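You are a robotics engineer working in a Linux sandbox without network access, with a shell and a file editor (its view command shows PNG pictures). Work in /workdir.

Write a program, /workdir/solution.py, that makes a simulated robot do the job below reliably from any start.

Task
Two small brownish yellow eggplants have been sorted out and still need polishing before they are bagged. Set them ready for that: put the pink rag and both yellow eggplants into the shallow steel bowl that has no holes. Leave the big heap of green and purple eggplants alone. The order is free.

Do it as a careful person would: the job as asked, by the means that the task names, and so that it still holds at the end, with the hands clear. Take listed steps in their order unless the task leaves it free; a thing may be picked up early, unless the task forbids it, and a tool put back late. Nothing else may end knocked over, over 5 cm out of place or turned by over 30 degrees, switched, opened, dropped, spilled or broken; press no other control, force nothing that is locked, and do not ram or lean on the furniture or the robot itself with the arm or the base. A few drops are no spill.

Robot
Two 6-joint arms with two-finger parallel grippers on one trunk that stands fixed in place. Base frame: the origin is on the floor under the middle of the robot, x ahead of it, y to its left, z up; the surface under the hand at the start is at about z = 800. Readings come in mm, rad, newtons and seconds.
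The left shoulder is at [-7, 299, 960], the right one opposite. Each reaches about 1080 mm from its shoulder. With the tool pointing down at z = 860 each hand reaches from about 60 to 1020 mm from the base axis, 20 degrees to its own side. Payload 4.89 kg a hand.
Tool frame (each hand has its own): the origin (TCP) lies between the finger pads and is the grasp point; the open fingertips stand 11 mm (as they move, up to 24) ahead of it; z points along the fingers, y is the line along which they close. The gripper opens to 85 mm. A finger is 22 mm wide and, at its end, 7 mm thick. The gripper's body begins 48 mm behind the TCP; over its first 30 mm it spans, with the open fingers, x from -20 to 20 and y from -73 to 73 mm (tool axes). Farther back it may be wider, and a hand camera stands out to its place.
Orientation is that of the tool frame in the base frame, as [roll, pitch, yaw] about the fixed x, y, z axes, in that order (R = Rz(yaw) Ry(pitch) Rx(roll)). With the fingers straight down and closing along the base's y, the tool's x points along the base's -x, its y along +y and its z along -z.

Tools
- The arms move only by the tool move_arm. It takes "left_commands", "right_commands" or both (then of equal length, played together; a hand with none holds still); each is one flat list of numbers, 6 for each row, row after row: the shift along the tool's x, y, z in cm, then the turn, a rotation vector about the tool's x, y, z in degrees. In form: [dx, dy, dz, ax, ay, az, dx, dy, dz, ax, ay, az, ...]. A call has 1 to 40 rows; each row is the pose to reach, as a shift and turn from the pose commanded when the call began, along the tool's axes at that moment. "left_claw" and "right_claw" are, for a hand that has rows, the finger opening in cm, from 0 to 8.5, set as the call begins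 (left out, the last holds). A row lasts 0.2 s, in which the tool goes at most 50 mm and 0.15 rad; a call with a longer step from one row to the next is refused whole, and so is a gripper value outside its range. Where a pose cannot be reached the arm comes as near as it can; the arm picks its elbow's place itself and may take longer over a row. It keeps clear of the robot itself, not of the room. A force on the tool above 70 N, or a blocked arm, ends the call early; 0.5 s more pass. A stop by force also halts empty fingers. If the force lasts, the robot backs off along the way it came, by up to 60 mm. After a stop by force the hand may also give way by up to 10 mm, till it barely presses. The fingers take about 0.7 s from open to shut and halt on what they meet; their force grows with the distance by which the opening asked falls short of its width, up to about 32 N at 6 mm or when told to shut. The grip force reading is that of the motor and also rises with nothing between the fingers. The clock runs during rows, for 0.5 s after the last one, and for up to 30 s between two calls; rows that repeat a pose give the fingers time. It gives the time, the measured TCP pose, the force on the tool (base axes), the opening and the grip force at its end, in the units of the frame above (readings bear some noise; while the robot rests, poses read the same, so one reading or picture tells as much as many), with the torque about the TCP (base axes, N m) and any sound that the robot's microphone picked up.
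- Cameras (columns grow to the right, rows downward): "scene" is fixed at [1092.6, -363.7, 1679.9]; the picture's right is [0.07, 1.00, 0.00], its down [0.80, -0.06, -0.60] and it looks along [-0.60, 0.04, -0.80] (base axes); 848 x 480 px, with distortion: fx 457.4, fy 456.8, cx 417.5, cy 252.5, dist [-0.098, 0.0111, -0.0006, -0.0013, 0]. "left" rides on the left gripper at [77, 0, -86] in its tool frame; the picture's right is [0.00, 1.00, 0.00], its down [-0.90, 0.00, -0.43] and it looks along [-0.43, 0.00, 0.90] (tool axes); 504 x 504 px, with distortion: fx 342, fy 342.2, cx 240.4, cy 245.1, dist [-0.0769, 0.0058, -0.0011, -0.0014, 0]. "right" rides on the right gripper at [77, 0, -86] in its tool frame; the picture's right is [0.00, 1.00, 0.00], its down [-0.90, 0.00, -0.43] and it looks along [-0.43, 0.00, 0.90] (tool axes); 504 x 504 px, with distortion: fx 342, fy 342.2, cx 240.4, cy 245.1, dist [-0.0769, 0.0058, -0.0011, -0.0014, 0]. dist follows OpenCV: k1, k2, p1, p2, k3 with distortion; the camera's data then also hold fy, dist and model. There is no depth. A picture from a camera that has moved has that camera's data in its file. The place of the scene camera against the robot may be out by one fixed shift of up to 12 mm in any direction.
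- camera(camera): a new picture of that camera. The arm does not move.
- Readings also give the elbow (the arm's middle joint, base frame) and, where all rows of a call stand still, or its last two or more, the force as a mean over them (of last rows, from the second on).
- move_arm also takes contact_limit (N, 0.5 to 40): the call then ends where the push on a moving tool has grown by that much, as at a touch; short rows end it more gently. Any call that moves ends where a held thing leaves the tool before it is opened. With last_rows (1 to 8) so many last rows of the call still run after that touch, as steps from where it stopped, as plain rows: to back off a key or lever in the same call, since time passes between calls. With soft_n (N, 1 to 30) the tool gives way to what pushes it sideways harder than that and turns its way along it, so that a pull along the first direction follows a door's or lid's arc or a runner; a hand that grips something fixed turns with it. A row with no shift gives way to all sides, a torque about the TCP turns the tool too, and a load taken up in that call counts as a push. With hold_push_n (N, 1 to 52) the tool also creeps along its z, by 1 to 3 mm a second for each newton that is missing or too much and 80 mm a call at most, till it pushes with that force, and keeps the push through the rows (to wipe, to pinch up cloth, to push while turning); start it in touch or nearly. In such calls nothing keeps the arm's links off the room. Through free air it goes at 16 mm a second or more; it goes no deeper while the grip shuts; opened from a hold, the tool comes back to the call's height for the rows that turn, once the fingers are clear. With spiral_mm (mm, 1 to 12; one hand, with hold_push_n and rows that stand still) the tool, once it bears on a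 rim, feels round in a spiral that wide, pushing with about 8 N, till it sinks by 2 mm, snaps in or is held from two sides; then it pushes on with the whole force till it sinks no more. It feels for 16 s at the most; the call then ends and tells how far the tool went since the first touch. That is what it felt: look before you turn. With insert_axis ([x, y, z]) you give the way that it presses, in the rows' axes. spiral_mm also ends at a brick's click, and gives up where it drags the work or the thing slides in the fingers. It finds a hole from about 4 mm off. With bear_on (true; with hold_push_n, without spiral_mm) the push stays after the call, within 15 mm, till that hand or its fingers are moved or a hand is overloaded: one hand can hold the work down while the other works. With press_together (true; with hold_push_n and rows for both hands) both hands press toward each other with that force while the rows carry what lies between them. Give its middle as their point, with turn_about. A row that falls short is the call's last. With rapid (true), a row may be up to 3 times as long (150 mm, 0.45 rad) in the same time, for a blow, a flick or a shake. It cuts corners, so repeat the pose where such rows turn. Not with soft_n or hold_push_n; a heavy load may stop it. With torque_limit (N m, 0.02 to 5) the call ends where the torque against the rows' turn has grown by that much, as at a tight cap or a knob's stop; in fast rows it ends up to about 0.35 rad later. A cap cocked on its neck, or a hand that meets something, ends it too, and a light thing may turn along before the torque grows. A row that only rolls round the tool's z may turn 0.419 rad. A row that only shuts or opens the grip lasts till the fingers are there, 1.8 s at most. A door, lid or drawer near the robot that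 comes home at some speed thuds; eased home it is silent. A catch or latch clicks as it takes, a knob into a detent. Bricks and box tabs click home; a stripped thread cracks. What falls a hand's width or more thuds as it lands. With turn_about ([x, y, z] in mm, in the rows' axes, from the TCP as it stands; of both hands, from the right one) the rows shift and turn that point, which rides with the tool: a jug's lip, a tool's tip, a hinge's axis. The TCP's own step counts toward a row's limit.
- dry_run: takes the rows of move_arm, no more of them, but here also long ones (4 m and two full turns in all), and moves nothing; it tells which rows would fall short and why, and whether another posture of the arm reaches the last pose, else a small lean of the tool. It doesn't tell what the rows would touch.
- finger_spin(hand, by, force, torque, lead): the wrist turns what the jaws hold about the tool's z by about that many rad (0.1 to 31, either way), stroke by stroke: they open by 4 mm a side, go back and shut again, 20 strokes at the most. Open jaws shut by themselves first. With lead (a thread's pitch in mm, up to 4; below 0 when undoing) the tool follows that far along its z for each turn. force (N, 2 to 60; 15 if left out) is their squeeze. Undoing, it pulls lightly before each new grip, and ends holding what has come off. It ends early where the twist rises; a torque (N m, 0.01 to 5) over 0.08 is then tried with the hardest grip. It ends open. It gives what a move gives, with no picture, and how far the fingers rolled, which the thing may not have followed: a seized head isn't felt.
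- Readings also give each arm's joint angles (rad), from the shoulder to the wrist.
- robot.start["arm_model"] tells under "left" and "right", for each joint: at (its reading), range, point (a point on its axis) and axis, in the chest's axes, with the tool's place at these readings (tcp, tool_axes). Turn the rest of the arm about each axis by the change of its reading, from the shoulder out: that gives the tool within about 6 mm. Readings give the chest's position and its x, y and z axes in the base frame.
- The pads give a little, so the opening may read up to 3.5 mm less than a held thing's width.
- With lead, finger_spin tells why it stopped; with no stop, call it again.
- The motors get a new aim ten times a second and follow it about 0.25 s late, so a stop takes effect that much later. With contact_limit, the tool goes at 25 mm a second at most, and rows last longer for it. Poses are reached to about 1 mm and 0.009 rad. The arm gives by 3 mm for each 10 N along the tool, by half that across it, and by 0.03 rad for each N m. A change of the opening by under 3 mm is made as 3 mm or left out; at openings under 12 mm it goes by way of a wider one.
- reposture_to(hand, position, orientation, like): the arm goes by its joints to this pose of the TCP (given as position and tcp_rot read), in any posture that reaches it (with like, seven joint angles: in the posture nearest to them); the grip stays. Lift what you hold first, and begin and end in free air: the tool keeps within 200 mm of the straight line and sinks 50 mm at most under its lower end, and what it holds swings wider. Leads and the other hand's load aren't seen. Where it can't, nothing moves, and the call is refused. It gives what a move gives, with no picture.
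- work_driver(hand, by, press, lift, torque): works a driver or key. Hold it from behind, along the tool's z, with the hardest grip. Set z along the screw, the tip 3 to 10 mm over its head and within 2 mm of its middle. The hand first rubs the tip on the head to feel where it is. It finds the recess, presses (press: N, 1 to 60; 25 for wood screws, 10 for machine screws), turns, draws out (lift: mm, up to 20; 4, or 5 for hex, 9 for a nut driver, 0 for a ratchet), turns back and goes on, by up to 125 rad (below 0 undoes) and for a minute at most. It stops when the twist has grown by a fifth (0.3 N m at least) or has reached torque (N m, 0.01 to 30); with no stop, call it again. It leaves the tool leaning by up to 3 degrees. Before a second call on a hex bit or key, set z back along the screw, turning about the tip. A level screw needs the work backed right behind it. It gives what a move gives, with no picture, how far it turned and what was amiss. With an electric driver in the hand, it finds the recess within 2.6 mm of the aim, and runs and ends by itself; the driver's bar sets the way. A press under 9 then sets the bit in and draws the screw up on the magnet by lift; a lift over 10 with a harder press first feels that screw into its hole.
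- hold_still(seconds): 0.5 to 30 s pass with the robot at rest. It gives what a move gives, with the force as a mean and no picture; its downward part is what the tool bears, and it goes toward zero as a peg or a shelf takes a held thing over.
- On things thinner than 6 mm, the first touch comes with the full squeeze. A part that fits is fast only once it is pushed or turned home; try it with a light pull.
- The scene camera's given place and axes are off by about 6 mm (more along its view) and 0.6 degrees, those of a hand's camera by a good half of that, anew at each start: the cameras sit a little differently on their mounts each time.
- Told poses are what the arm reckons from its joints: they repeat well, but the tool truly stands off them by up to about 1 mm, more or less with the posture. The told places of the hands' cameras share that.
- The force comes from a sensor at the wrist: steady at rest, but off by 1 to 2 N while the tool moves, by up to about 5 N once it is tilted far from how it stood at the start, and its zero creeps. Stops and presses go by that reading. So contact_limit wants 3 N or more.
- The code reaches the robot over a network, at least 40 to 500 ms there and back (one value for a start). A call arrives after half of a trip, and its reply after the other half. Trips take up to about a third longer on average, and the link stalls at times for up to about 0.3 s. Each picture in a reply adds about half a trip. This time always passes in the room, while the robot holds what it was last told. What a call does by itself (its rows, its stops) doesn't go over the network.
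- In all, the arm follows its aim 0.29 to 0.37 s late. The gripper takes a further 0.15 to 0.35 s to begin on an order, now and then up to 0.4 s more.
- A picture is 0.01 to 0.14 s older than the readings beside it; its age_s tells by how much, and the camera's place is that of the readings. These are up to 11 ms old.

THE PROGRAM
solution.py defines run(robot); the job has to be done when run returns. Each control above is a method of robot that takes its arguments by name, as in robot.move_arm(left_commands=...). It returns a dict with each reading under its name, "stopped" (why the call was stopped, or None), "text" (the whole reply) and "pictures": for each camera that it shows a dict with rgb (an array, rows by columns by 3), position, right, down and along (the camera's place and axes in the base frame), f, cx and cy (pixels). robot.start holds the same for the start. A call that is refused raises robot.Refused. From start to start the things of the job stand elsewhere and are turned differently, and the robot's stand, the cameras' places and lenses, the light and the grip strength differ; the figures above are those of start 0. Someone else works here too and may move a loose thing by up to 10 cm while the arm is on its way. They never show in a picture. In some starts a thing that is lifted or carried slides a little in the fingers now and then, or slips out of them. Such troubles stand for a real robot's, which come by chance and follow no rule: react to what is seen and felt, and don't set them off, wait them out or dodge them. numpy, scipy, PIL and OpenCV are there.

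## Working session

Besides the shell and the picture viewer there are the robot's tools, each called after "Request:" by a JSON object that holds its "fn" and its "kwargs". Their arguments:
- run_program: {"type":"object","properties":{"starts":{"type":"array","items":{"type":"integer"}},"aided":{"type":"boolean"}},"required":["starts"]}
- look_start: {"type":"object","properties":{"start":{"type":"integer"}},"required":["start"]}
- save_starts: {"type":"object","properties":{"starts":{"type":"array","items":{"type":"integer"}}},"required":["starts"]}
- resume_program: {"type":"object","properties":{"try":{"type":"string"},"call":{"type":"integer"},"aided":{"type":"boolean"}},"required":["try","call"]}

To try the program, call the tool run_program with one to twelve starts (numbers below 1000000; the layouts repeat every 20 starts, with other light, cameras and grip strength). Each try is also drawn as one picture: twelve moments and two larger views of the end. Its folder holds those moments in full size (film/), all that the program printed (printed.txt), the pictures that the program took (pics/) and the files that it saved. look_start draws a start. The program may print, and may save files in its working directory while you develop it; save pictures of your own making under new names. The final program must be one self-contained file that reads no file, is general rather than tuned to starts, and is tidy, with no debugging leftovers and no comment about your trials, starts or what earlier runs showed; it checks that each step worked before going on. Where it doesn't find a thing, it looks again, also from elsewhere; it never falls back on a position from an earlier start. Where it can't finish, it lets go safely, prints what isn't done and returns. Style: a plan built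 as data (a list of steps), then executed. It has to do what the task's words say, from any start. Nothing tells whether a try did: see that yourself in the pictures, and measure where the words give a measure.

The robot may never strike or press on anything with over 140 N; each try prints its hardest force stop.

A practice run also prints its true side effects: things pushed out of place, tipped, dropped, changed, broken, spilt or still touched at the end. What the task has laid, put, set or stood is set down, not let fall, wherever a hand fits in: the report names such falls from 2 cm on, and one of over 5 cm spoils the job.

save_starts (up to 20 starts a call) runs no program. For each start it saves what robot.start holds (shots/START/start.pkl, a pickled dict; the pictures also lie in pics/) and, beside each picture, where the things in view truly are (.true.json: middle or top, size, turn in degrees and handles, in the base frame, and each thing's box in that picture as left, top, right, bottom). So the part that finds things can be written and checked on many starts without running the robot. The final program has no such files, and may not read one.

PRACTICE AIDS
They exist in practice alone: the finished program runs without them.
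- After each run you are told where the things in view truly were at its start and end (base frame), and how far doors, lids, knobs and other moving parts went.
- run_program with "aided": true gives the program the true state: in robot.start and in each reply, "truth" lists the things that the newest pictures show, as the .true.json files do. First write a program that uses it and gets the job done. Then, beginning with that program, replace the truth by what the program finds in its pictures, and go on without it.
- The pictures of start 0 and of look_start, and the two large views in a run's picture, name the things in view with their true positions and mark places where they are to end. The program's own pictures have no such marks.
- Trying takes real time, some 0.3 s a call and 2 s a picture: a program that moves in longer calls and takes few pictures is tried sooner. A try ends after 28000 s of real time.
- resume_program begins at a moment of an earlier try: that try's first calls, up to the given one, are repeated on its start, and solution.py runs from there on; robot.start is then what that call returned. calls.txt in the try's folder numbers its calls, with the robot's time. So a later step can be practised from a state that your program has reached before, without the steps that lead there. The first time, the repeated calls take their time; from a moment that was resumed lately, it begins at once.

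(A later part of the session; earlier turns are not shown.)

```bash
cd /workdir && ls && cat build.sh && cat p_head.py p_see.py
```

```text
build.sh
clean.py
collect1.py
data.py
mont.py
p_act.py
p_bowl.py
p_dev.py
p_head.py
p_see.py
pics
runs
shots
solution.py
start0
t1.py
t2.py
v
vis.py
cat p_head.py p_see.py p_bowl.py p_act.py > clean.py
if [ "$1" = final ]; then cp clean.py solution.py; else cat clean.py p_dev.py > solution.py; fi
python -c "import clean" 
"""Put the pink rag and both brownish yellow eggplants into the shallow steel bowl.

The right hand surveys the counter, a plan is drawn up for whatever is not yet in the bowl,
and its steps are run in turn. Each step checks its own result; after a setback, and after
the last step, the counter is surveyed anew. Lengths are in mm, angles in rad.
"""
from dataclasses import dataclass, field
from functools import cached_property

import cv2
import numpy as np
from scipy.spatial.transform import Rotation

TABLE_Z = 800.0
COUNTER = (150.0, 1150.0, -900.0, 330.0)   # x and y range within the right arm's sight and reach
ARM_BASE = np.array([60.0, -420.0])
EGG_COUNT = 2
EGG_R = 16.0
BOWL_R = 96.0
RIM_Z = TABLE_Z + 43.0
HEAP_MARGIN = 140.0                        # fruit this near to the heap belongs to it

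EGG_OPEN, EGG_GRIP, EGG_RELEASE = 66.0, 26.5, 46.0   # finger openings; a tighter grip bruises
EGG_AHEAD = 11.0                           # a held eggplant's middle lies this far ahead of the TCP
RAG_OPEN, RAG_RELEASE = 60.0, 50.0
TRAVEL_Z = TABLE_Z + 190.0                 # the empty hand clears everything on the counter
PARKED_LEFT = (350.0, 480.0, 1200.0)
VIEWPOINTS = ((470, -150, 1200, 0.25), (470, -520, 1200, 0.25), (720, -450, 1150, 0.0))   # x, y, z, lean
MORE_VIEWPOINTS = ((620, -680, 1150, 0.25), (390, -680, 1150, 0.35), (380, -330, 1150, 0.35),
                   (380, 100, 1150, 0.35), (640, -20, 1150, 0.25), (680, -300, 1120, 0.35))
MAX_ROUNDS = 12


class Setback(Exception):
    """A step did not have its effect; the counter has to be looked over again."""


# ---------------------------------------------------------------- geometry

def ramp(x, lo, hi):
    """0 at lo, 1 at hi, linear in between."""
    return np.clip((x - lo) / (hi - lo), 0.0, 1.0)


def heading(angle):
    return np.stack([np.cos(angle), np.sin(angle)], -1)


def apart(a, b):
    """Level distance between points."""
    return np.linalg.norm(np.asarray(a)[..., :2] - np.asarray(b)[..., :2], axis=-1)


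def grid(area, z, step):
    """Points of a level grid over (x from, x to, y from, y to)."""
    x, y = np.meshgrid(np.arange(area[0], area[1] + 1e-6, step),
                       np.arange(area[2], area[3] + 1e-6, step), indexing="ij")
    return np.stack([x, y, np.full_like(x, z)], -1)


def around(point, reach):
    return point[0] - reach, point[0] + reach, point[1] - reach, point[1] + reach


def disc(radius):
    return cv2.getStructuringElement(cv2.MORPH_ELLIPSE, (2 * radius + 1,) * 2)


def upright(yaw, lean=0.0, toward=None):
    """Fingers down, turned by yaw, the wrist leaning to the compass direction `toward` (or yaw)."""
    toward = yaw if toward is None else toward
    tilt = Rotation.from_rotvec(lean * np.array([-np.sin(toward), np.cos(toward), 0.0]))
    return (tilt * Rotation.from_euler("z", yaw)).as_matrix() @ np.diag([-1.0, 1.0, -1.0])


def outward(point):
    """Compass direction from the right arm's base to a point."""
    return float(np.arctan2(point[1] - ARM_BASE[1], point[0] - ARM_BASE[0]))


def at_height(point, z):
    return np.array([point[0], point[1], z], float)


def segment_distance(point, start, end):
    """Level distance of a point from a segment."""
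    way = (end - start)[:2]
    share = np.clip((point - start)[:2] @ way / max(way @ way, 1.0), 0.0, 1.0)
    return apart(point, start[:2] + share * way)


# ---------------------------------------------------------------- seeing

class View:
    """One picture, white-balanced on the tiles, with its camera model and colour maps."""

    def __init__(self, pic):
        self.origin = np.array(pic["position"], float)
        self.axes = np.array([pic["right"], pic["down"], pic["along"]], float)
        self.focal = np.array([pic["f"], pic.get("fy", pic["f"])], float)
        self.centre = np.array([pic["cx"], pic["cy"]], float)
        self.dist = np.array(pic.get("dist", [0.0] * 5), float)
        rgb = cv2.GaussianBlur(np.asarray(pic["rgb"], np.float32), (0, 0), 0.8)
        top, low = rgb.max(2), rgb.min(2)
        pale = (low > 0.65 * top) & (top > 70) & (top < 245)
        white = np.median(rgb[pale], axis=0) if pale.sum() > 500 else 170.0
        self.rgb = (rgb / white).astype(np.float32)
        red, green, blue = np.moveaxis(self.rgb, 2, 0)
        total = red + green + blue + 0.03
        self.light = total / 3
        self.red_green = (red - green) / total
        self.green_blue = (green - blue) / total

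    @cached_property
    def yellow(self):
        """How much each pixel looks like brownish yellow skin."""
        depth = self.green_blue + np.minimum(self.red_green, 0)
        return (ramp(depth, 0.035, 0.095) * ramp(self.red_green, -0.10, -0.05)
                * ramp(self.red_green, 0.22, 0.16) * ramp(self.light, 0.85, 0.6))

    @cached_property
    def green(self):
        """How much each pixel looks like the leaf green of the heap."""
        return (ramp(self.red_green, -0.02, -0.05)
                * ramp(self.green_blue + 0.8 * self.red_green, 0.04, 0.09))

    @cached_property
    def pink(self):
        return (ramp(self.red_green, 0.10, 0.17) * ramp(self.green_blue, -0.015, -0.045)
                * ramp(self.light, 0.08, 0.14))

    @cached_property
    def clutter(self):
        """How much each pixel differs from bare tile."""
        colour = np.abs(self.red_green) + np.abs(self.green_blue)
        return np.maximum(ramp(colour, 0.10, 0.16), ramp(self.light, 0.36, 0.26))

    def project(self, points):
        """Pixels of base-frame points; those outside the lens's field come out far off."""
        q = (np.asarray(points, float) - self.origin) @ self.axes.T
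        depth = np.maximum(q[..., 2], 1e-3)
        x, y = q[..., 0] / depth, q[..., 1] / depth
        k1, k2, p1, p2, k3 = self.dist
        r2 = np.minimum(x * x + y * y, 2.0)
        gain = 1 + r2 * (k1 + r2 * (k2 + r2 * k3))
        u = x * gain + 2 * p1 * x * y + p2 * (r2 + 2 * x * x)
        v = y * gain + 2 * p2 * x * y + p1 * (r2 + 2 * y * y)
        pixels = np.stack([u, v], -1) * self.focal + self.centre
        return np.where((r2 < 2.0)[..., None], pixels, -1e4)

    def sample(self, image, points):
        """Values of a picture-sized map at base-frame points, NaN outside the picture."""
        pixels = self.project(points)
        flat = pixels.reshape(-1, 2).astype(np.float32)
        rows = np.pad(flat, ((0, -len(flat) % 1024), (0, 0))).reshape(-1, 1024, 2)
        values = cv2.remap(image, rows, None, cv2.INTER_LINEAR,
                           borderMode=cv2.BORDER_CONSTANT, borderValue=(np.nan,) * 4)
        channels = image.shape[2:]
        return values.reshape((-1,) + channels)[:len(flat)].reshape(pixels.shape[:-1] + channels)

    def rings(self, image, centres, radii, count):
        """Samples on circles that face the camera, shaped (centres, radii, count)."""
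        ray = centres - self.origin
        ray /= np.linalg.norm(ray, axis=-1, keepdims=True)
        across = np.cross(ray, self.axes[1])
        across /= np.linalg.norm(across, axis=-1, keepdims=True)
        spokes = heading(np.arange(count) * 2 * np.pi / count) @ np.stack([across, np.cross(ray, across)], 1)
        return self.sample(image, centres[:, None, None] + np.array(radii)[:, None, None] * spokes[:, None])

    def slide(self, point, z):
        """The point at height z on the line of sight through the given point."""
        return self.origin + (point - self.origin) * (z - self.origin[2]) / (point[2] - self.origin[2])


@dataclass
class Eggplant:
    centre: np.ndarray
    score: float
    view: View


@dataclass
class Rag:
    points: np.ndarray   # a level grid over the cloth
    inset: np.ndarray    # each point's distance from the cloth's edge

    @property
    def centre(self):
        return self.points.mean(0)

    @property
    def yaw(self):
        """Direction of the long axis."""
        x, y = np.linalg.eigh(np.cov(self.points[:, :2].T))[1][:, 1]
        return float(np.arctan2(y, x))


def ball_score(view, centres):
    """Near 1 where a yellow disc of an eggplant's size is ringed by something else."""
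    inside = np.nan_to_num(view.rings(view.yellow, centres, EGG_R * np.array([0.4, 0.75]), 12))
    outside = np.nan_to_num(view.rings(view.yellow, centres, EGG_R * np.array([1.35]), 16), nan=0.5)
    return inside.mean((1, 2)) - outside.mean((1, 2))


def fit_ball(view, guess):
    """Fit a ball's outline; its apparent size gives a rough height. Returns (centre, contrast)."""
    best, sharpness = np.array(guess, float), 0.0
    for reach, step, rise, band in ((9, 3, 12, 0.22), (3, 1, 4, 0.12), (1, 0.5, 1.5, 0.08)):
        heights = np.clip(best[2] + rise * np.arange(-3, 4), TABLE_Z + 4, TABLE_Z + 70)
        centres = np.concatenate([grid(around(view.slide(best, z), reach), z, step).reshape(-1, 3)
                                  for z in heights])
        values = view.rings(view.yellow, centres, EGG_R * np.array([1 - band, 1 + band]), 40)
        contrast = np.nan_to_num(values[:, 0] - values[:, 1]).mean(1)
        best = centres[contrast.argmax()]
        sharpness = max(sharpness, float(contrast.max()))
    return best, sharpness


def find_eggplants(view, area=COUNTER, least=0.5):
    """Brownish yellow balls of an eggplant's size, the most certain first."""
    points = np.concatenate([grid(area, TABLE_Z + k * EGG_R, 3.0).reshape(-1, 3) for k in (1, 3)])
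    seeds = points[np.nan_to_num(view.sample(cv2.blur(view.yellow, (7, 7)), points)) > 0.25]
    if not len(seeds):
        return []
    scores, pixels = ball_score(view, seeds), view.project(seeds)
    found = []
    while scores.max() > 0.8 * least:
        k = scores.argmax()
        centre, sharpness = fit_ball(view, seeds[k])
        size = view.focal[0] * EGG_R / np.linalg.norm(centre - view.origin)
        scores[np.linalg.norm(pixels - pixels[k], axis=1) < 1.5 * size] = 0
        redness, yellowness = (np.nansum(view.rings(image, centre[None], EGG_R * np.array([0.4, 0.6, 0.8]), 24))
                               for image in (view.red_green, view.green_blue))
        cardboard = ramp(redness / max(yellowness, 1e-3), 0.6, 1.0)
        score = 0.5 * (ball_score(view, centre[None])[0] + sharpness) - 0.4 * cardboard
        if score > least and all(apart(view.slide(centre, e.centre[2]), e.centre) > 1.3 * EGG_R for e in found):
            found.append(Eggplant(centre, float(score), view))
    return sorted(found, key=lambda e: -e.score)


def find_heap(view):
    """Points where green fruit lies thick."""
    points = grid((COUNTER[0], COUNTER[1] + 200, COUNTER[2], COUNTER[3]), TABLE_Z + 20, 4.0)
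    green = (np.nan_to_num(view.sample(view.green, points)) > 0.5).astype(np.uint8)
    pink = (np.nan_to_num(view.sample(view.pink, points)) > 0.5).astype(np.uint8)
    green[cv2.dilate(pink, disc(4)) > 0] = 0
    green = cv2.morphologyEx(green, cv2.MORPH_OPEN, disc(1))
    thick = (green > 0) & (cv2.blur(green.astype(np.float32), (25, 25)) > 0.11)
    return points[::3, ::3][thick[::3, ::3]]


def find_rag(view, area=COUNTER, z=TABLE_Z + 12):
    """The largest patch of cloth that is pink or framed by pink, or None."""
    step = 2.0
    points = grid(area, z, step)
    pink = (np.nan_to_num(view.sample(view.pink, points)) > 0.5).astype(np.uint8)
    pink = cv2.morphologyEx(pink, cv2.MORPH_OPEN, np.ones((2, 2), np.uint8))
    joined = cv2.morphologyEx(pink, cv2.MORPH_CLOSE, disc(13), borderType=cv2.BORDER_CONSTANT, borderValue=0)
    outlines = cv2.findContours(joined, cv2.RETR_EXTERNAL, cv2.CHAIN_APPROX_SIMPLE)[0]
    if not outlines:
        return None
    cloth = cv2.drawContours(np.zeros_like(pink), [max(outlines, key=cv2.contourArea)], -1, 1, cv2.FILLED)
    if (cloth & pink).sum() * step ** 2 < 600:
        return None
    return Rag(points[cloth > 0], step * cv2.distanceTransform(cloth, cv2.DIST_L2, 3)[cloth > 0])
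```

```bash
cd /workdir && cat p_bowl.py p_act.py p_dev.py
```

```text
def find_bowl(view, area=COUNTER):
    """The best circle of the bowl's size at the height of its rim, as (centre, share of the rim seen)."""
    step, count = 2.0, 90
    margin = int(BOWL_R / step) + 2
    points = grid(np.array(area) + margin * step * np.array([-1, 1, -1, 1]), RIM_Z, step)
    flat = np.log(view.sample(view.rgb, points) + 0.1)
    gx, gy = (np.nan_to_num(np.gradient(flat, axis=k)) for k in (0, 1))
    strongest = (gx ** 2 + gy ** 2).argmax(2)[..., None]
    gx, gy = (np.take_along_axis(g, strongest, 2)[..., 0] for g in (gx, gy))
    strength = ramp(np.hypot(gx, gy), 0.015, 0.06)
    normal = np.arctan2(gy, gx)
    rows, cols = (n - 2 * margin for n in strength.shape)
    votes = np.zeros((rows, cols), np.float32)
    for angle in np.arange(count // 2) * 2 * np.pi / count:
        edge = (strength * ramp(np.abs(np.cos(normal - angle)), 0.96, 0.99)).astype(np.float32)
        edge = 0.5 * (edge + cv2.dilate(edge, disc(1)))
        for side in (1, -1):
            i, j = margin + np.round(side * BOWL_R / step * heading(angle)).astype(int)
            votes += edge[i:i + rows, j:j + cols] / count
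    votes = cv2.GaussianBlur(votes, (0, 0), 0.8)
    i, j = np.unravel_index(votes.argmax(), votes.shape)
    return points[margin + i, margin + j], float(votes[i, j])


def in_bowl(view, points, bowl, margin):
    """Whether points are seen through the bowl's mouth, which holds at any depth in it."""
    rays = points - view.origin
    on_rim = view.origin + rays * ((RIM_Z - view.origin[2]) / rays[..., 2:])
    return apart(on_rim, bowl) < BOWL_R + margin


class Locator:
    """Crosses lines of sight to a resting eggplant and learns the camera's mounting error from them."""

    def __init__(self):
        self.error = np.zeros(6)   # shift and turn of the camera, in its own axes
        self.certainty = np.diag(np.array([4.0, 4.0, 4.0, 0.006, 0.006, 0.006]) ** -2)

    def locate(self, sightings, learn=False):
        """The eggplant's middle, or None if the sightings disagree."""
        lhs, rhs = [], []
        for seen in sightings:
            ray = seen.centre - seen.view.origin
            across = np.eye(3) - np.outer(ray, ray) / (ray @ ray)
            mount = seen.view.axes.T
            lhs.append(np.hstack([across, -across @ mount, np.cross(ray, mount.T).T]))
            rhs.append(across @ seen.view.origin)
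        lhs, rhs = np.vstack(lhs), np.concatenate(rhs)
        by_size = np.mean([seen.centre[2] for seen in sightings])
        for height, spread in ((by_size, 12.0), (TABLE_Z + EGG_R, 1.0)):
            normal, pull = lhs.T @ lhs, lhs.T @ rhs
            normal[3:, 3:] += self.certainty
            pull[3:] += self.certainty @ self.error
            normal[2, 2] += spread ** -2
            pull[2] += height * spread ** -2
            answer = np.linalg.solve(normal, pull)
            if answer[2] > TABLE_Z + EGG_R + 13:
                break
        if np.abs(lhs @ answer - rhs).max() > 4.5 or np.linalg.norm(answer[3:6]) > 20:
            return None
        if learn:
            self.error, self.certainty = answer[3:], np.linalg.inv(np.linalg.inv(normal)[3:, 3:])
        return answer[:3]


# ---------------------------------------------------------------- moving

class Arm:
    """Moves one hand through poses (position, axes) given in the base frame."""

    def __init__(self, robot, side):
        self.robot, self.side, self.reading = robot, side, robot.start

    @property
    def position(self):
        return np.array(self.reading[f"{self.side}_position"], float)

    @property
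    def axes(self):
        return Rotation.from_euler("xyz", self.reading[f"{self.side}_tcp_rot"]).as_matrix()

    @property
    def opening(self):
        return float(self.reading[f"{self.side}_gripper_width"])

    def path(self, poses, pace, turn=0.14):
        steps, position, axes = [], self.position, self.axes
        for goal, goal_axes in poses:
            spin = Rotation.from_matrix(axes.T @ goal_axes).as_rotvec()
            count = max(1, int(np.ceil(max(np.linalg.norm(goal - position) / pace, np.linalg.norm(spin) / turn))))
            steps += [(position + (goal - position) * share, axes @ Rotation.from_rotvec(spin * share).as_matrix())
                      for share in np.arange(1, count + 1) / count]
            position, axes = goal, goal_axes
        return steps

    def commands(self, steps):
        position, axes = self.position, self.axes
        rows = [np.r_[axes.T @ (p - position) / 10, Rotation.from_matrix(axes.T @ a).as_rotvec(degrees=True)]
                for p, a in steps]
        return {f"{self.side}_commands": np.concatenate(rows).tolist()}

    def send(self, steps, opening=None, **options):
        """Play the steps; returns why they were stopped, or None."""
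        if opening is not None:
            options[f"{self.side}_claw"] = opening / 10
        for first in range(0, len(steps), 40):
            self.reading = self.robot.move_arm(**self.commands(steps[first:first + 40]), **options)
            if self.reading["stopped"]:
                break
        return self.reading["stopped"]

    def reaches(self, poses):
        return "fall short" not in self.robot.dry_run(**self.commands(self.path(poses, 120.0, 0.4)))["text"]

    def move(self, poses, pace=42.0, opening=None):
        stopped = self.send(self.path(poses, pace) + poses[-1:], opening)
        if stopped or np.linalg.norm(self.position - poses[-1][0]) > 10:
            raise Setback(stopped or "the hand fell short of its goal")

    def route(self, position, axes, height=TRAVEL_Z):
        """Poses that lead up to a safe height, across, and down to the goal."""
        poses = [(at_height(self.position, height), self.axes)] if self.position[2] < height - 5 else []
        if position[2] < height - 5:
            poses.append((at_height(position, height), axes))
        return poses + [(np.array(position, float), axes)]

    def first_in_reach(self, ways):
        """The first of some lists of poses that the arm can follow."""
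        for poses in ways:
            if self.reaches(poses):
                return poses
        raise Setback("the place is out of reach")

    def set_fingers(self, opening, **options):
        return self.send([(self.position, self.axes)] * 6, opening, **options)

    def touch(self, goal, axes, expected_z):
        """Creep toward the goal; returns whether something was met. An early stop is tried again."""
        for _ in range(4):
            before = self.position[2]
            if not self.send(self.path([(goal, axes)], 3.5), contact_limit=4):
                return False
            if self.position[2] < expected_z or before - self.position[2] < 3:
                break
        return True

    def look(self):
        return View(self.robot.camera(camera=self.side)["pictures"][self.side])


def stances(point, yaw=0.0):
    """Tool axes for working over a point: upright if the arm can, else leaning out or in."""
    out = outward(point)
    return [upright(yaw, lean, out) for lean in (0.0, 0.2, 0.35, -0.2, -0.35, 0.5)]


def finger_points(opening):
    """Points of the space that the fingers sweep as they close, in tool axes."""
    return np.array([(x, side * y, z) for z in np.arange(20.0, -46.0, -6.5) for x in (-12.0, 0.0, 12.0)
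                     for side in (-1, 1) for y in np.linspace(EGG_R + 5, opening / 2 + 9 + 0.42 * (20 - z), 5)])


def crowding(position, axes, fingers, bowl, fruit):
    """How far the fingers would reach into the safety margin of the bowl's wall or of other fruit."""
    points = position + fingers @ axes.T
    depth = RIM_Z - points[:, 2]
    gap = np.hypot(apart(points, bowl) - BOWL_R + 0.6 * np.maximum(depth, 0), np.minimum(depth, 0)).min()
    for centre in fruit:
        above = np.maximum(points[:, 2] - centre[2] - EGG_R, 0)
        gap = min(gap, np.hypot(apart(points, centre), above).min() - EGG_R)
    return max(0.0, 14.0 - gap)


def cheapest(options, count=25):
    """The values of (cost, value) pairs, the cheapest first."""
    return [value for _, value in sorted(options, key=lambda option: option[0])[:count]]


def half_turn(angle, middle=0.0):
    """The same line's direction within a quarter turn of `middle`."""
    return middle + (angle - middle + np.pi / 2) % np.pi - np.pi / 2


# ---------------------------------------------------------------- the job

@dataclass
class Scene:
    """What a survey has found."""
    bowl: np.ndarray = None
    rag: Rag = None                                  # only if it still has to be fetched
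    rag_in_bowl: bool = False
    inside: list = field(default_factory=list)       # middles of the eggplants in the bowl
    outside: list = field(default_factory=list)      # middles of those still to be fetched


class Job:
    """The steps of the job, and what is known while they run."""

    def __init__(self, robot):
        self.arm, self.spare_arm = Arm(robot, "right"), Arm(robot, "left")
        self.locator = Locator()
        self.scene = Scene()
        self.heap = np.zeros((0, 3))
        self.load = None          # "rag", "eggplant" or None
        self.hang = 0.0           # how far the load reaches below the TCP
        self.rag_layings = 0
        self.eggs_set = 0
        self.dismissed = []       # places where a closer look showed no yellow eggplant
        self.ever_seen = []       # places of eggplants that the rag may have come to cover

    # Looking

    def is_loose(self, seen):
        """Whether a sighting lies outside the bowl and away from the heap."""
        bowl = self.scene.bowl
        return not (bowl is not None and in_bowl(seen.view, seen.centre, bowl, -6)
                    or (apart(self.heap, seen.centre) < HEAP_MARGIN).any())

    def survey(self):
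        """Look the counter over, from more places as long as something is missing."""
        self.scene, bowls, rags, eggs = Scene(), [], [], []
        for number, (x, y, z, lean) in enumerate(VIEWPOINTS + MORE_VIEWPOINTS, 1):
            route = self.arm.route((x, y, z), upright(0.0, lean))
            if not self.arm.reaches(route):
                continue
            self.arm.move(route, opening=85.0)
            view = self.arm.look()
            bowls.append(find_bowl(view))
            rags.append(find_rag(view))
            eggs += find_eggplants(view, least=0.6)
            self.heap = np.vstack([self.heap, find_heap(view)])
            if number >= len(VIEWPOINTS) and self.sum_up(bowls, rags, eggs, 0.82):
                return
        self.sum_up(bowls, rags, eggs, 0.6)

    def sum_up(self, bowls, rags, eggs, least):
        """Fill in the scene from the views so far; returns whether everything is accounted for."""
        scene = self.scene
        if scene.bowl is None:
            centre, share = max(bowls, key=lambda bowl: bowl[1], default=(None, 0.0))
            if share < 0.45:
                return False
            self.inspect_bowl(centre)
        if not scene.rag_in_bowl:
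            scene.rag = max(filter(None, rags), key=lambda rag: len(rag.points), default=None)
        scene.outside = []
        for seen in sorted(eggs, key=lambda e: -e.score):
            known = scene.outside + self.dismissed
            if seen.score > least and self.is_loose(seen) and all(apart(seen.centre, k) > 55 for k in known):
                scene.outside.append(seen.centre)
        settled = len(scene.inside) if least < 0.8 else min(len(scene.inside), self.eggs_set)
        scene.outside = scene.outside[:max(EGG_COUNT - settled, 0)]
        self.ever_seen += scene.outside
        return bool(scene.rag or scene.rag_in_bowl) and len(scene.inside) + len(scene.outside) >= EGG_COUNT

    def inspect_bowl(self, guess):
        """Look into the bowl from above and note where it stands and what lies in it."""
        for _ in range(3):
            spot = at_height(guess + [10.0, 0.0, 0.0], TABLE_Z + 215)
            self.arm.move(self.arm.first_in_reach(self.arm.route(spot, axes) for axes in stances(spot)),
                          opening=85.0)
            view = self.arm.look()
            bowl, share = find_bowl(view, around(guess, 140))
            if share > 0.45 and apart(bowl, guess) < 25:
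                break
            guess = bowl
        else:
            raise Setback("the bowl is not where it seemed to be")
        scene, area = self.scene, around(bowl, 200)
        scene.bowl = bowl
        scene.inside = [seen.view.slide(seen.centre, TABLE_Z + 22) for seen in find_eggplants(view, area, 0.55)
                        if in_bowl(view, seen.centre, bowl, -6)][:EGG_COUNT]
        rag = find_rag(view, area)
        wanted = 0.98 if self.rag_layings < 3 and not scene.inside else 0.85
        scene.rag_in_bowl = rag is not None and in_bowl(view, rag.points, bowl, 2).mean() > wanted

    # Steps

    def park_spare_arm(self):
        self.spare_arm.move(self.spare_arm.route(PARKED_LEFT, upright(0.0)))

    def take_rag(self, rag):
        arm, fingers = self.arm, finger_points(RAG_OPEN)
        for _ in range(3):
            spot = at_height(rag.centre, TABLE_Z + 200)
            arm.move(arm.first_in_reach(arm.route(spot, axes) for axes in stances(spot)), opening=RAG_OPEN)
            rag = find_rag(arm.look(), around(spot, 240))
            if rag is None:
                raise Setback("the rag is not where it was seen")
            *route, (pinch, axes) = arm.first_in_reach(
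                arm.route(point - 100 * axes[:, 2], axes, TABLE_Z + 150) + [(point, axes)]
                for point, axes in self.rag_pinches(rag, fingers))
            arm.move(route)
            closer = find_rag(arm.look(), around(spot, 240))
            if closer and apart(closer.centre, rag.centre) < 22:
                break
            rag = closer or rag
        else:
            raise Setback("the rag does not stay in one place")
        arm.move([(pinch - 42 * axes[:, 2], axes)], pace=30.0)
        arm.touch(pinch + 14 * axes[:, 2], axes, TABLE_Z + 30)
        arm.set_fingers(0.0, hold_push_n=5)
        arm.move([(arm.position - 12 * axes[:, 2], axes)], pace=4.0, opening=0.0)
        if not 1.0 < arm.opening < 22.0:
            raise Setback("the fingers did not catch the rag")
        self.load, self.hang = "rag", float(apart(rag.points, pinch).max()) + 5

    def rag_pinches(self, rag, fingers):
        """Poses that pinch the rag across and near its middle, clear of the bowl's wall and of fruit."""
        fruit = self.ever_seen + self.scene.inside + list(self.heap[apart(self.heap, rag.centre) < 110][::4])
        options, centre, yaw = [], rag.centre, rag.yaw
        for point, inset in zip(rag.points[::13], rag.inset[::13]):
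            point = at_height(point, TABLE_Z + 22)
            for twist in (0.0, 0.8, -0.8):
                axes = upright(half_turn(yaw + twist, outward(point)))
                cost = (apart(point, centre) + 3 * max(0.0, 18 - inset) + 25 * abs(twist)
                        + 8 * crowding(point, axes, fingers, self.scene.bowl, fruit))
                options.append((cost, (point, half_turn(yaw + twist, outward(point)))))
        return [(point, upright(yaw, lean)) for point, yaw in cheapest(options, 6)
                for lean in (0.0, -0.2, 0.2, -0.4, 0.4)]

    def take_eggplant(self, centre):
        for _ in range(3):
            grasp = self.reach_round_eggplant(centre)
            if grasp:
                break
        else:
            raise Setback("the eggplant does not stay in one place")
        arm = self.arm
        arm.move([grasp], pace=3.0, opening=EGG_RELEASE)
        arm.set_fingers(EGG_GRIP)
        self.load, self.hang = "eggplant", EGG_AHEAD + EGG_R
        self.scene.outside = [other for other in self.scene.outside if other is not centre]
        if not self.holds():
            self.load = None
            raise Setback("the fingers did not close on the eggplant")

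    def sight(self, near, reach, least=0.5):
        """The loose eggplant nearest to a point in a new picture, or None."""
        view = self.arm.look()
        seen = [(apart(view.slide(e.centre, near[2]), near), e)
                for e in find_eggplants(view, around(near, reach + 30), least) if self.is_loose(e)]
        return next(iter(cheapest([pair for pair in seen if pair[0] < reach])), None)

    def hover(self, centre, ahead, yaws, height):
        """Hold the hand so that the eggplant lies `ahead` of it, in tool axes."""
        self.arm.move(self.arm.first_in_reach(
            self.arm.route(centre - axes @ ahead, axes, height)
            for tried in zip(*(stances(centre, yaw) for yaw in yaws)) for axes in tried), opening=EGG_OPEN)

    def reach_round_eggplant(self, guess):
        """Sight an eggplant from several sides and bring the open fingers down round it.

        Returns the pose in which to close them, or None if it moved meanwhile.
        """
        arm = self.arm
        self.hover(guess, np.array([35.0, 0.0, 175.0]), [0.0, outward(guess)], TRAVEL_Z)
        sightings = [self.sight(guess, 150, 0.7)]
        if not sightings[0]:
            self.dismissed.append(guess)
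            raise Setback("no yellow eggplant lies where one was seen")
        centre = sightings[0].centre
        for ahead, yaws in (((-10.0, 0.0, 115.0), (1.2, -1.2)), ((70.0, 0.0, 115.0), (0.0, outward(centre)))):
            self.hover(centre, np.array(ahead), yaws, 0.0)
            sightings.append(self.sight(centre, 40))
            centre = self.locator.locate(sightings) if all(sightings) else None
            if centre is None:
                return None
        *route, (_, axes) = arm.first_in_reach(
            [(centre - (EGG_AHEAD + back) * axes[:, 2], axes) for back in (100, 60, 0)]
            for axes in self.egg_grasps(centre, sightings[-1].view))
        arm.move(route)
        sightings.append(self.sight(centre, 30))
        centre = self.locator.locate(sightings) if all(sightings) else None
        if centre is None:
            return None
        grasp = centre - EGG_AHEAD * axes[:, 2]
        arm.move([(grasp - 32 * axes[:, 2], axes)], pace=20.0)
        if arm.touch(grasp, axes, grasp[2] + 6):
            if arm.position[2] > grasp[2] + 14:
                return None
            arm.move([(arm.position - 6 * axes[:, 2], axes)])
        sightings.append(self.sight(centre, 25, 0.4))
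        centre = self.locator.locate(sightings, learn=True) if all(sightings) else None
        if centre is None:
            return None
        return at_height(centre - EGG_AHEAD * axes[:, 2], arm.position[2]), axes

    def egg_grasps(self, centre, view):
        """Tool axes for taking an eggplant, those that leave the fingers most room first."""
        fingers = finger_points(EGG_OPEN)
        tips = fingers[fingers[:, 2] > 0]
        fruit = [other for other in self.scene.outside if apart(other, centre) > 60]
        on_table = centre[2] < TABLE_Z + EGG_R + 13
        options = []
        for yaw in outward(centre) + np.radians(np.arange(-90, 91, 15)):
            for lean in (0.0, 0.25, -0.25, 0.45, -0.45):
                axes = upright(yaw, lean)
                position = centre - EGG_AHEAD * axes[:, 2]
                footprint = (position + tips @ axes.T) * [1, 1, 0] + [0, 0, centre[2]]
                clutter = np.nan_to_num(view.sample(view.clutter, footprint)).mean() if on_table else 0.0
                cost = crowding(position, axes, fingers, self.scene.bowl, fruit) + 20 * clutter
                options.append((cost + 1.5 * abs(yaw) + 8 * abs(lean), axes))
        return cheapest(options, len(options))

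    def holds(self):
        if self.load == "rag":
            return self.arm.opening > 1.0
        return self.load == "eggplant" and EGG_GRIP + 1.2 < self.arm.opening < 2 * EGG_R + 6

    def carry(self, poses, pace=28.0):
        """Move with the load and make sure that it is still there."""
        try:
            self.arm.move(poses, pace)
        finally:
            if not self.holds():
                lost, self.load = self.load, None
                raise Setback(f"the {lost} slipped out of the fingers")

    def bring_over_bowl(self):
        """Lift the load, carry it over the bowl and make sure that the bowl is under it."""
        arm, scene = self.arm, self.scene
        start, axes = arm.position, arm.axes
        tops = [RIM_Z] + [egg[2] + 42 for egg in scene.inside + scene.outside
                          if segment_distance(egg, start, scene.bowl) < 70]
        height = max(max(tops) + 14 + self.hang, start[2] + 25)
        self.carry([(start + axes[:, 2] * (height - start[2]) / axes[2, 2], axes)], pace=16.0)
        for _ in range(4):
            spot = at_height(scene.bowl - [25.0 if self.load == "eggplant" else 0.0, 0.0, 0.0], height)
            self.carry(arm.first_in_reach(arm.route(spot, axes, height) for axes in stances(spot)))
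            bowl, share = find_bowl(arm.look(), around(scene.bowl, 140))
            if share < 0.33:
                height += 50
                continue
            shift, scene.bowl = bowl - scene.bowl, bowl
            scene.inside = [egg + shift for egg in scene.inside]
            if np.linalg.norm(shift) < 15:
                return
        raise Setback("the bowl is not to be seen under the hand")

    def set_down(self, places, release):
        """Lower the load at the first (point, axes) in reach till it bears, let go and rise."""
        arm = self.arm
        above, near, (point, axes) = arm.first_in_reach(
            [(at_height(point, z), axes) for z in (arm.position[2], TABLE_Z + 68, TABLE_Z + 30)]
            for point, axes in places)
        self.carry([above, near], pace=16.0)
        arm.touch(at_height(point, TABLE_Z + 22), axes, TABLE_Z + 40)
        self.load = None
        arm.set_fingers(release)
        arm.move([(at_height(arm.position, TABLE_Z + 130), axes)], pace=20.0)

    def lay_rag(self):
        bowl = self.scene.bowl
        self.set_down([(bowl, axes) for axes in stances(bowl)], RAG_RELEASE)
        self.rag_layings += 1
        self.inspect_bowl(bowl)
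        if not self.scene.rag_in_bowl:
            raise Setback("the rag does not lie wholly in the bowl")

    def set_eggplant(self):
        scene, fingers, options = self.scene, finger_points(EGG_RELEASE), []
        for radius in (14.0, 26.0, 38.0):
            for bearing in np.radians(np.arange(0, 360, 20)):
                point = at_height(scene.bowl[:2] + radius * heading(bearing), TABLE_Z + 32)
                squeeze = sum(max(0.0, 52 - apart(point, egg)) for egg in scene.inside)
                for yaw in (0.0, 0.5, -0.5, 1.0, -1.0):
                    cost = (squeeze + crowding(point, upright(yaw), fingers, scene.bowl, scene.inside)
                            + 0.2 * abs(radius - 26) + 6 * abs(yaw) + 0.04 * apart(point, self.arm.position))
                    options.append((cost, (point, yaw)))
        best = cheapest(options, 4)
        before = len(scene.inside)
        self.set_down([(point, stances(point, yaw)[k]) for k in range(3) for point, yaw in best], EGG_RELEASE)
        self.eggs_set += 1
        self.inspect_bowl(scene.bowl)
        if len(scene.inside) <= before < EGG_COUNT:
            raise Setback("the eggplant is not to be seen in the bowl")

    def let_go(self):
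        """Set down whatever is still held right where the hand is, open the fingers and rise clear."""
        arm = self.arm
        if self.holds():
            arm.touch(at_height(arm.position, TABLE_Z + 20), arm.axes, TABLE_Z + 40)
        self.load = None
        if arm.opening < EGG_RELEASE:
            arm.set_fingers(RAG_RELEASE)
        if arm.position[2] < TRAVEL_Z:
            back = arm.position - arm.axes[:, 2] * min(TRAVEL_Z - arm.position[2], 80.0)
            arm.send(arm.path([(back, arm.axes), (at_height(back, TRAVEL_Z), arm.axes)], 25.0))


def make_plan(job):
    """The steps that are left, as (description, action, arguments).

    The rag goes in first, as a bed for the eggplants; of these the lower one is taken first,
    because its known height on the counter helps to calibrate the camera.
    """
    scene, plan = job.scene, []
    if scene.bowl is None:
        return plan
    if scene.rag:
        plan += [("take the rag", job.take_rag, (scene.rag,)),
                 ("bring it over the bowl", job.bring_over_bowl, ()),
                 ("lay it in the bowl", job.lay_rag, ())]
    for centre in sorted(scene.outside, key=lambda egg: egg[2]):
        plan += [("take a yellow eggplant", job.take_eggplant, (centre,)),
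                 ("bring it over the bowl", job.bring_over_bowl, ()),
                 ("set it in the bowl", job.set_eggplant, ())]
    return plan


def undone(scene):
    """What the scene shows to be still missing from the job."""
    if scene.bowl is None:
        return ["the steel bowl was not found, so nothing is known to be in it"]
    missing = [] if scene.rag_in_bowl else ["the pink rag is not in the bowl"]
    count = max(EGG_COUNT - len(scene.inside), len(scene.outside))
    return missing + ([f"{count} yellow eggplant(s) not seen in the bowl"] if count else [])


def run(robot):
    job = Job(robot)
    opening = [("park the left arm", job.park_spare_arm, ())]
    for round_number in range(MAX_ROUNDS + 1):
        description = "survey the counter"
        try:
            for description, action, arguments in opening + [(description, job.survey, ())]:
                action(*arguments)
            opening = []
            plan = make_plan(job)
            if not plan or round_number == MAX_ROUNDS:
                break
            for description, action, arguments in plan:
                print(description)
                action(*arguments)
        except (Setback, robot.Refused) as setback:
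            print(f"setback in '{description}': {setback}")
            job.let_go()
    missing = undone(job.scene)
    print("Not done: " + "; ".join(missing) if missing else "Done: the rag and both eggplants are in the bowl.")


# ---- development wrapper
import pickle as _pk, builtins as _b
_LOG = open('log.txt', 'w')
def print(*a):
    _b.print(*a, file=_LOG, flush=True)
    if str(a[0]).startswith(('setback', 'Done', 'Not done')): _b.print(str(a[0])[:160])
class _Rec:
    def __init__(s, r): s.r = r; s.start = r.start; s.Refused = r.Refused; s.n = 0; s.last = r.start
    def dry_run(s, **k):
        o = s.r.dry_run(**k)
        if 'fall short' in o['text']: print('    dry', o['text'][:110].replace('\n', ' '))
        return o
    def move_arm(s, **k):
        o = s.r.move_arm(**k); s.last = o
        print('   ', o['time'], o['right_position'], 'F', o['right_ft_force'], 'w', o['right_gripper_width'], o['right_grasp_force'], {a: b for a, b in k.items() if 'commands' not in a}, (o['stopped'] or '')[:150])
        return o
    def camera(s, **k):
        o = s.r.camera(**k); s.n += 1
        T = o.get('truth', [])
        _pk.dump(dict(pic=o['pictures'][k['camera']], truth=T, cam=k['camera'], tag='x', pos=s.last['right_position'], w=s.last['right_gripper_width']), open(f'd{s.n:03d}.pkl', 'wb'))
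        print('  pic', s.n, [(t['name'][:3], [int(x) for x in t['centre']]) for t in T if t['name'] in ('pink rag', 'scale bowl') or t['name'] == 'eggplant' and t['centre'][0] < 860])
        return o
def _wrap(cls, name, show):
    f = getattr(cls, name)
    def g(s, *a, **k):
        o = f(s, *a, **k); print('  *', name, show(s, o, a)); return o
    setattr(cls, name, g)
_r = lambda x: None if x is None else np.round(x, 1).tolist()
_sc = lambda s, o, a: dict(bowl=_r(s.scene.bowl), rag=s.scene.rag and _r(s.scene.rag.centre), rin=s.scene.rag_in_bowl, ins=_r(s.scene.inside), out=_r(s.scene.outside), heap=len(s.heap))
_wrap(Job, 'survey', _sc); _wrap(Job, 'inspect_bowl', _sc); _wrap(Job, 'bring_over_bowl', _sc)
_wrap(Locator, 'locate', lambda s, o, a: (_r(o), _r(a[0][-1].centre), round(a[0][-1].score, 2), _r(s.error[:3])))
_fb = find_bowl
def find_bowl(*a):
    o = _fb(*a); print('  * bowl', _r(o[0]), round(o[1], 2)); return o
_run = run
def run(robot): _run(_Rec(robot))
```

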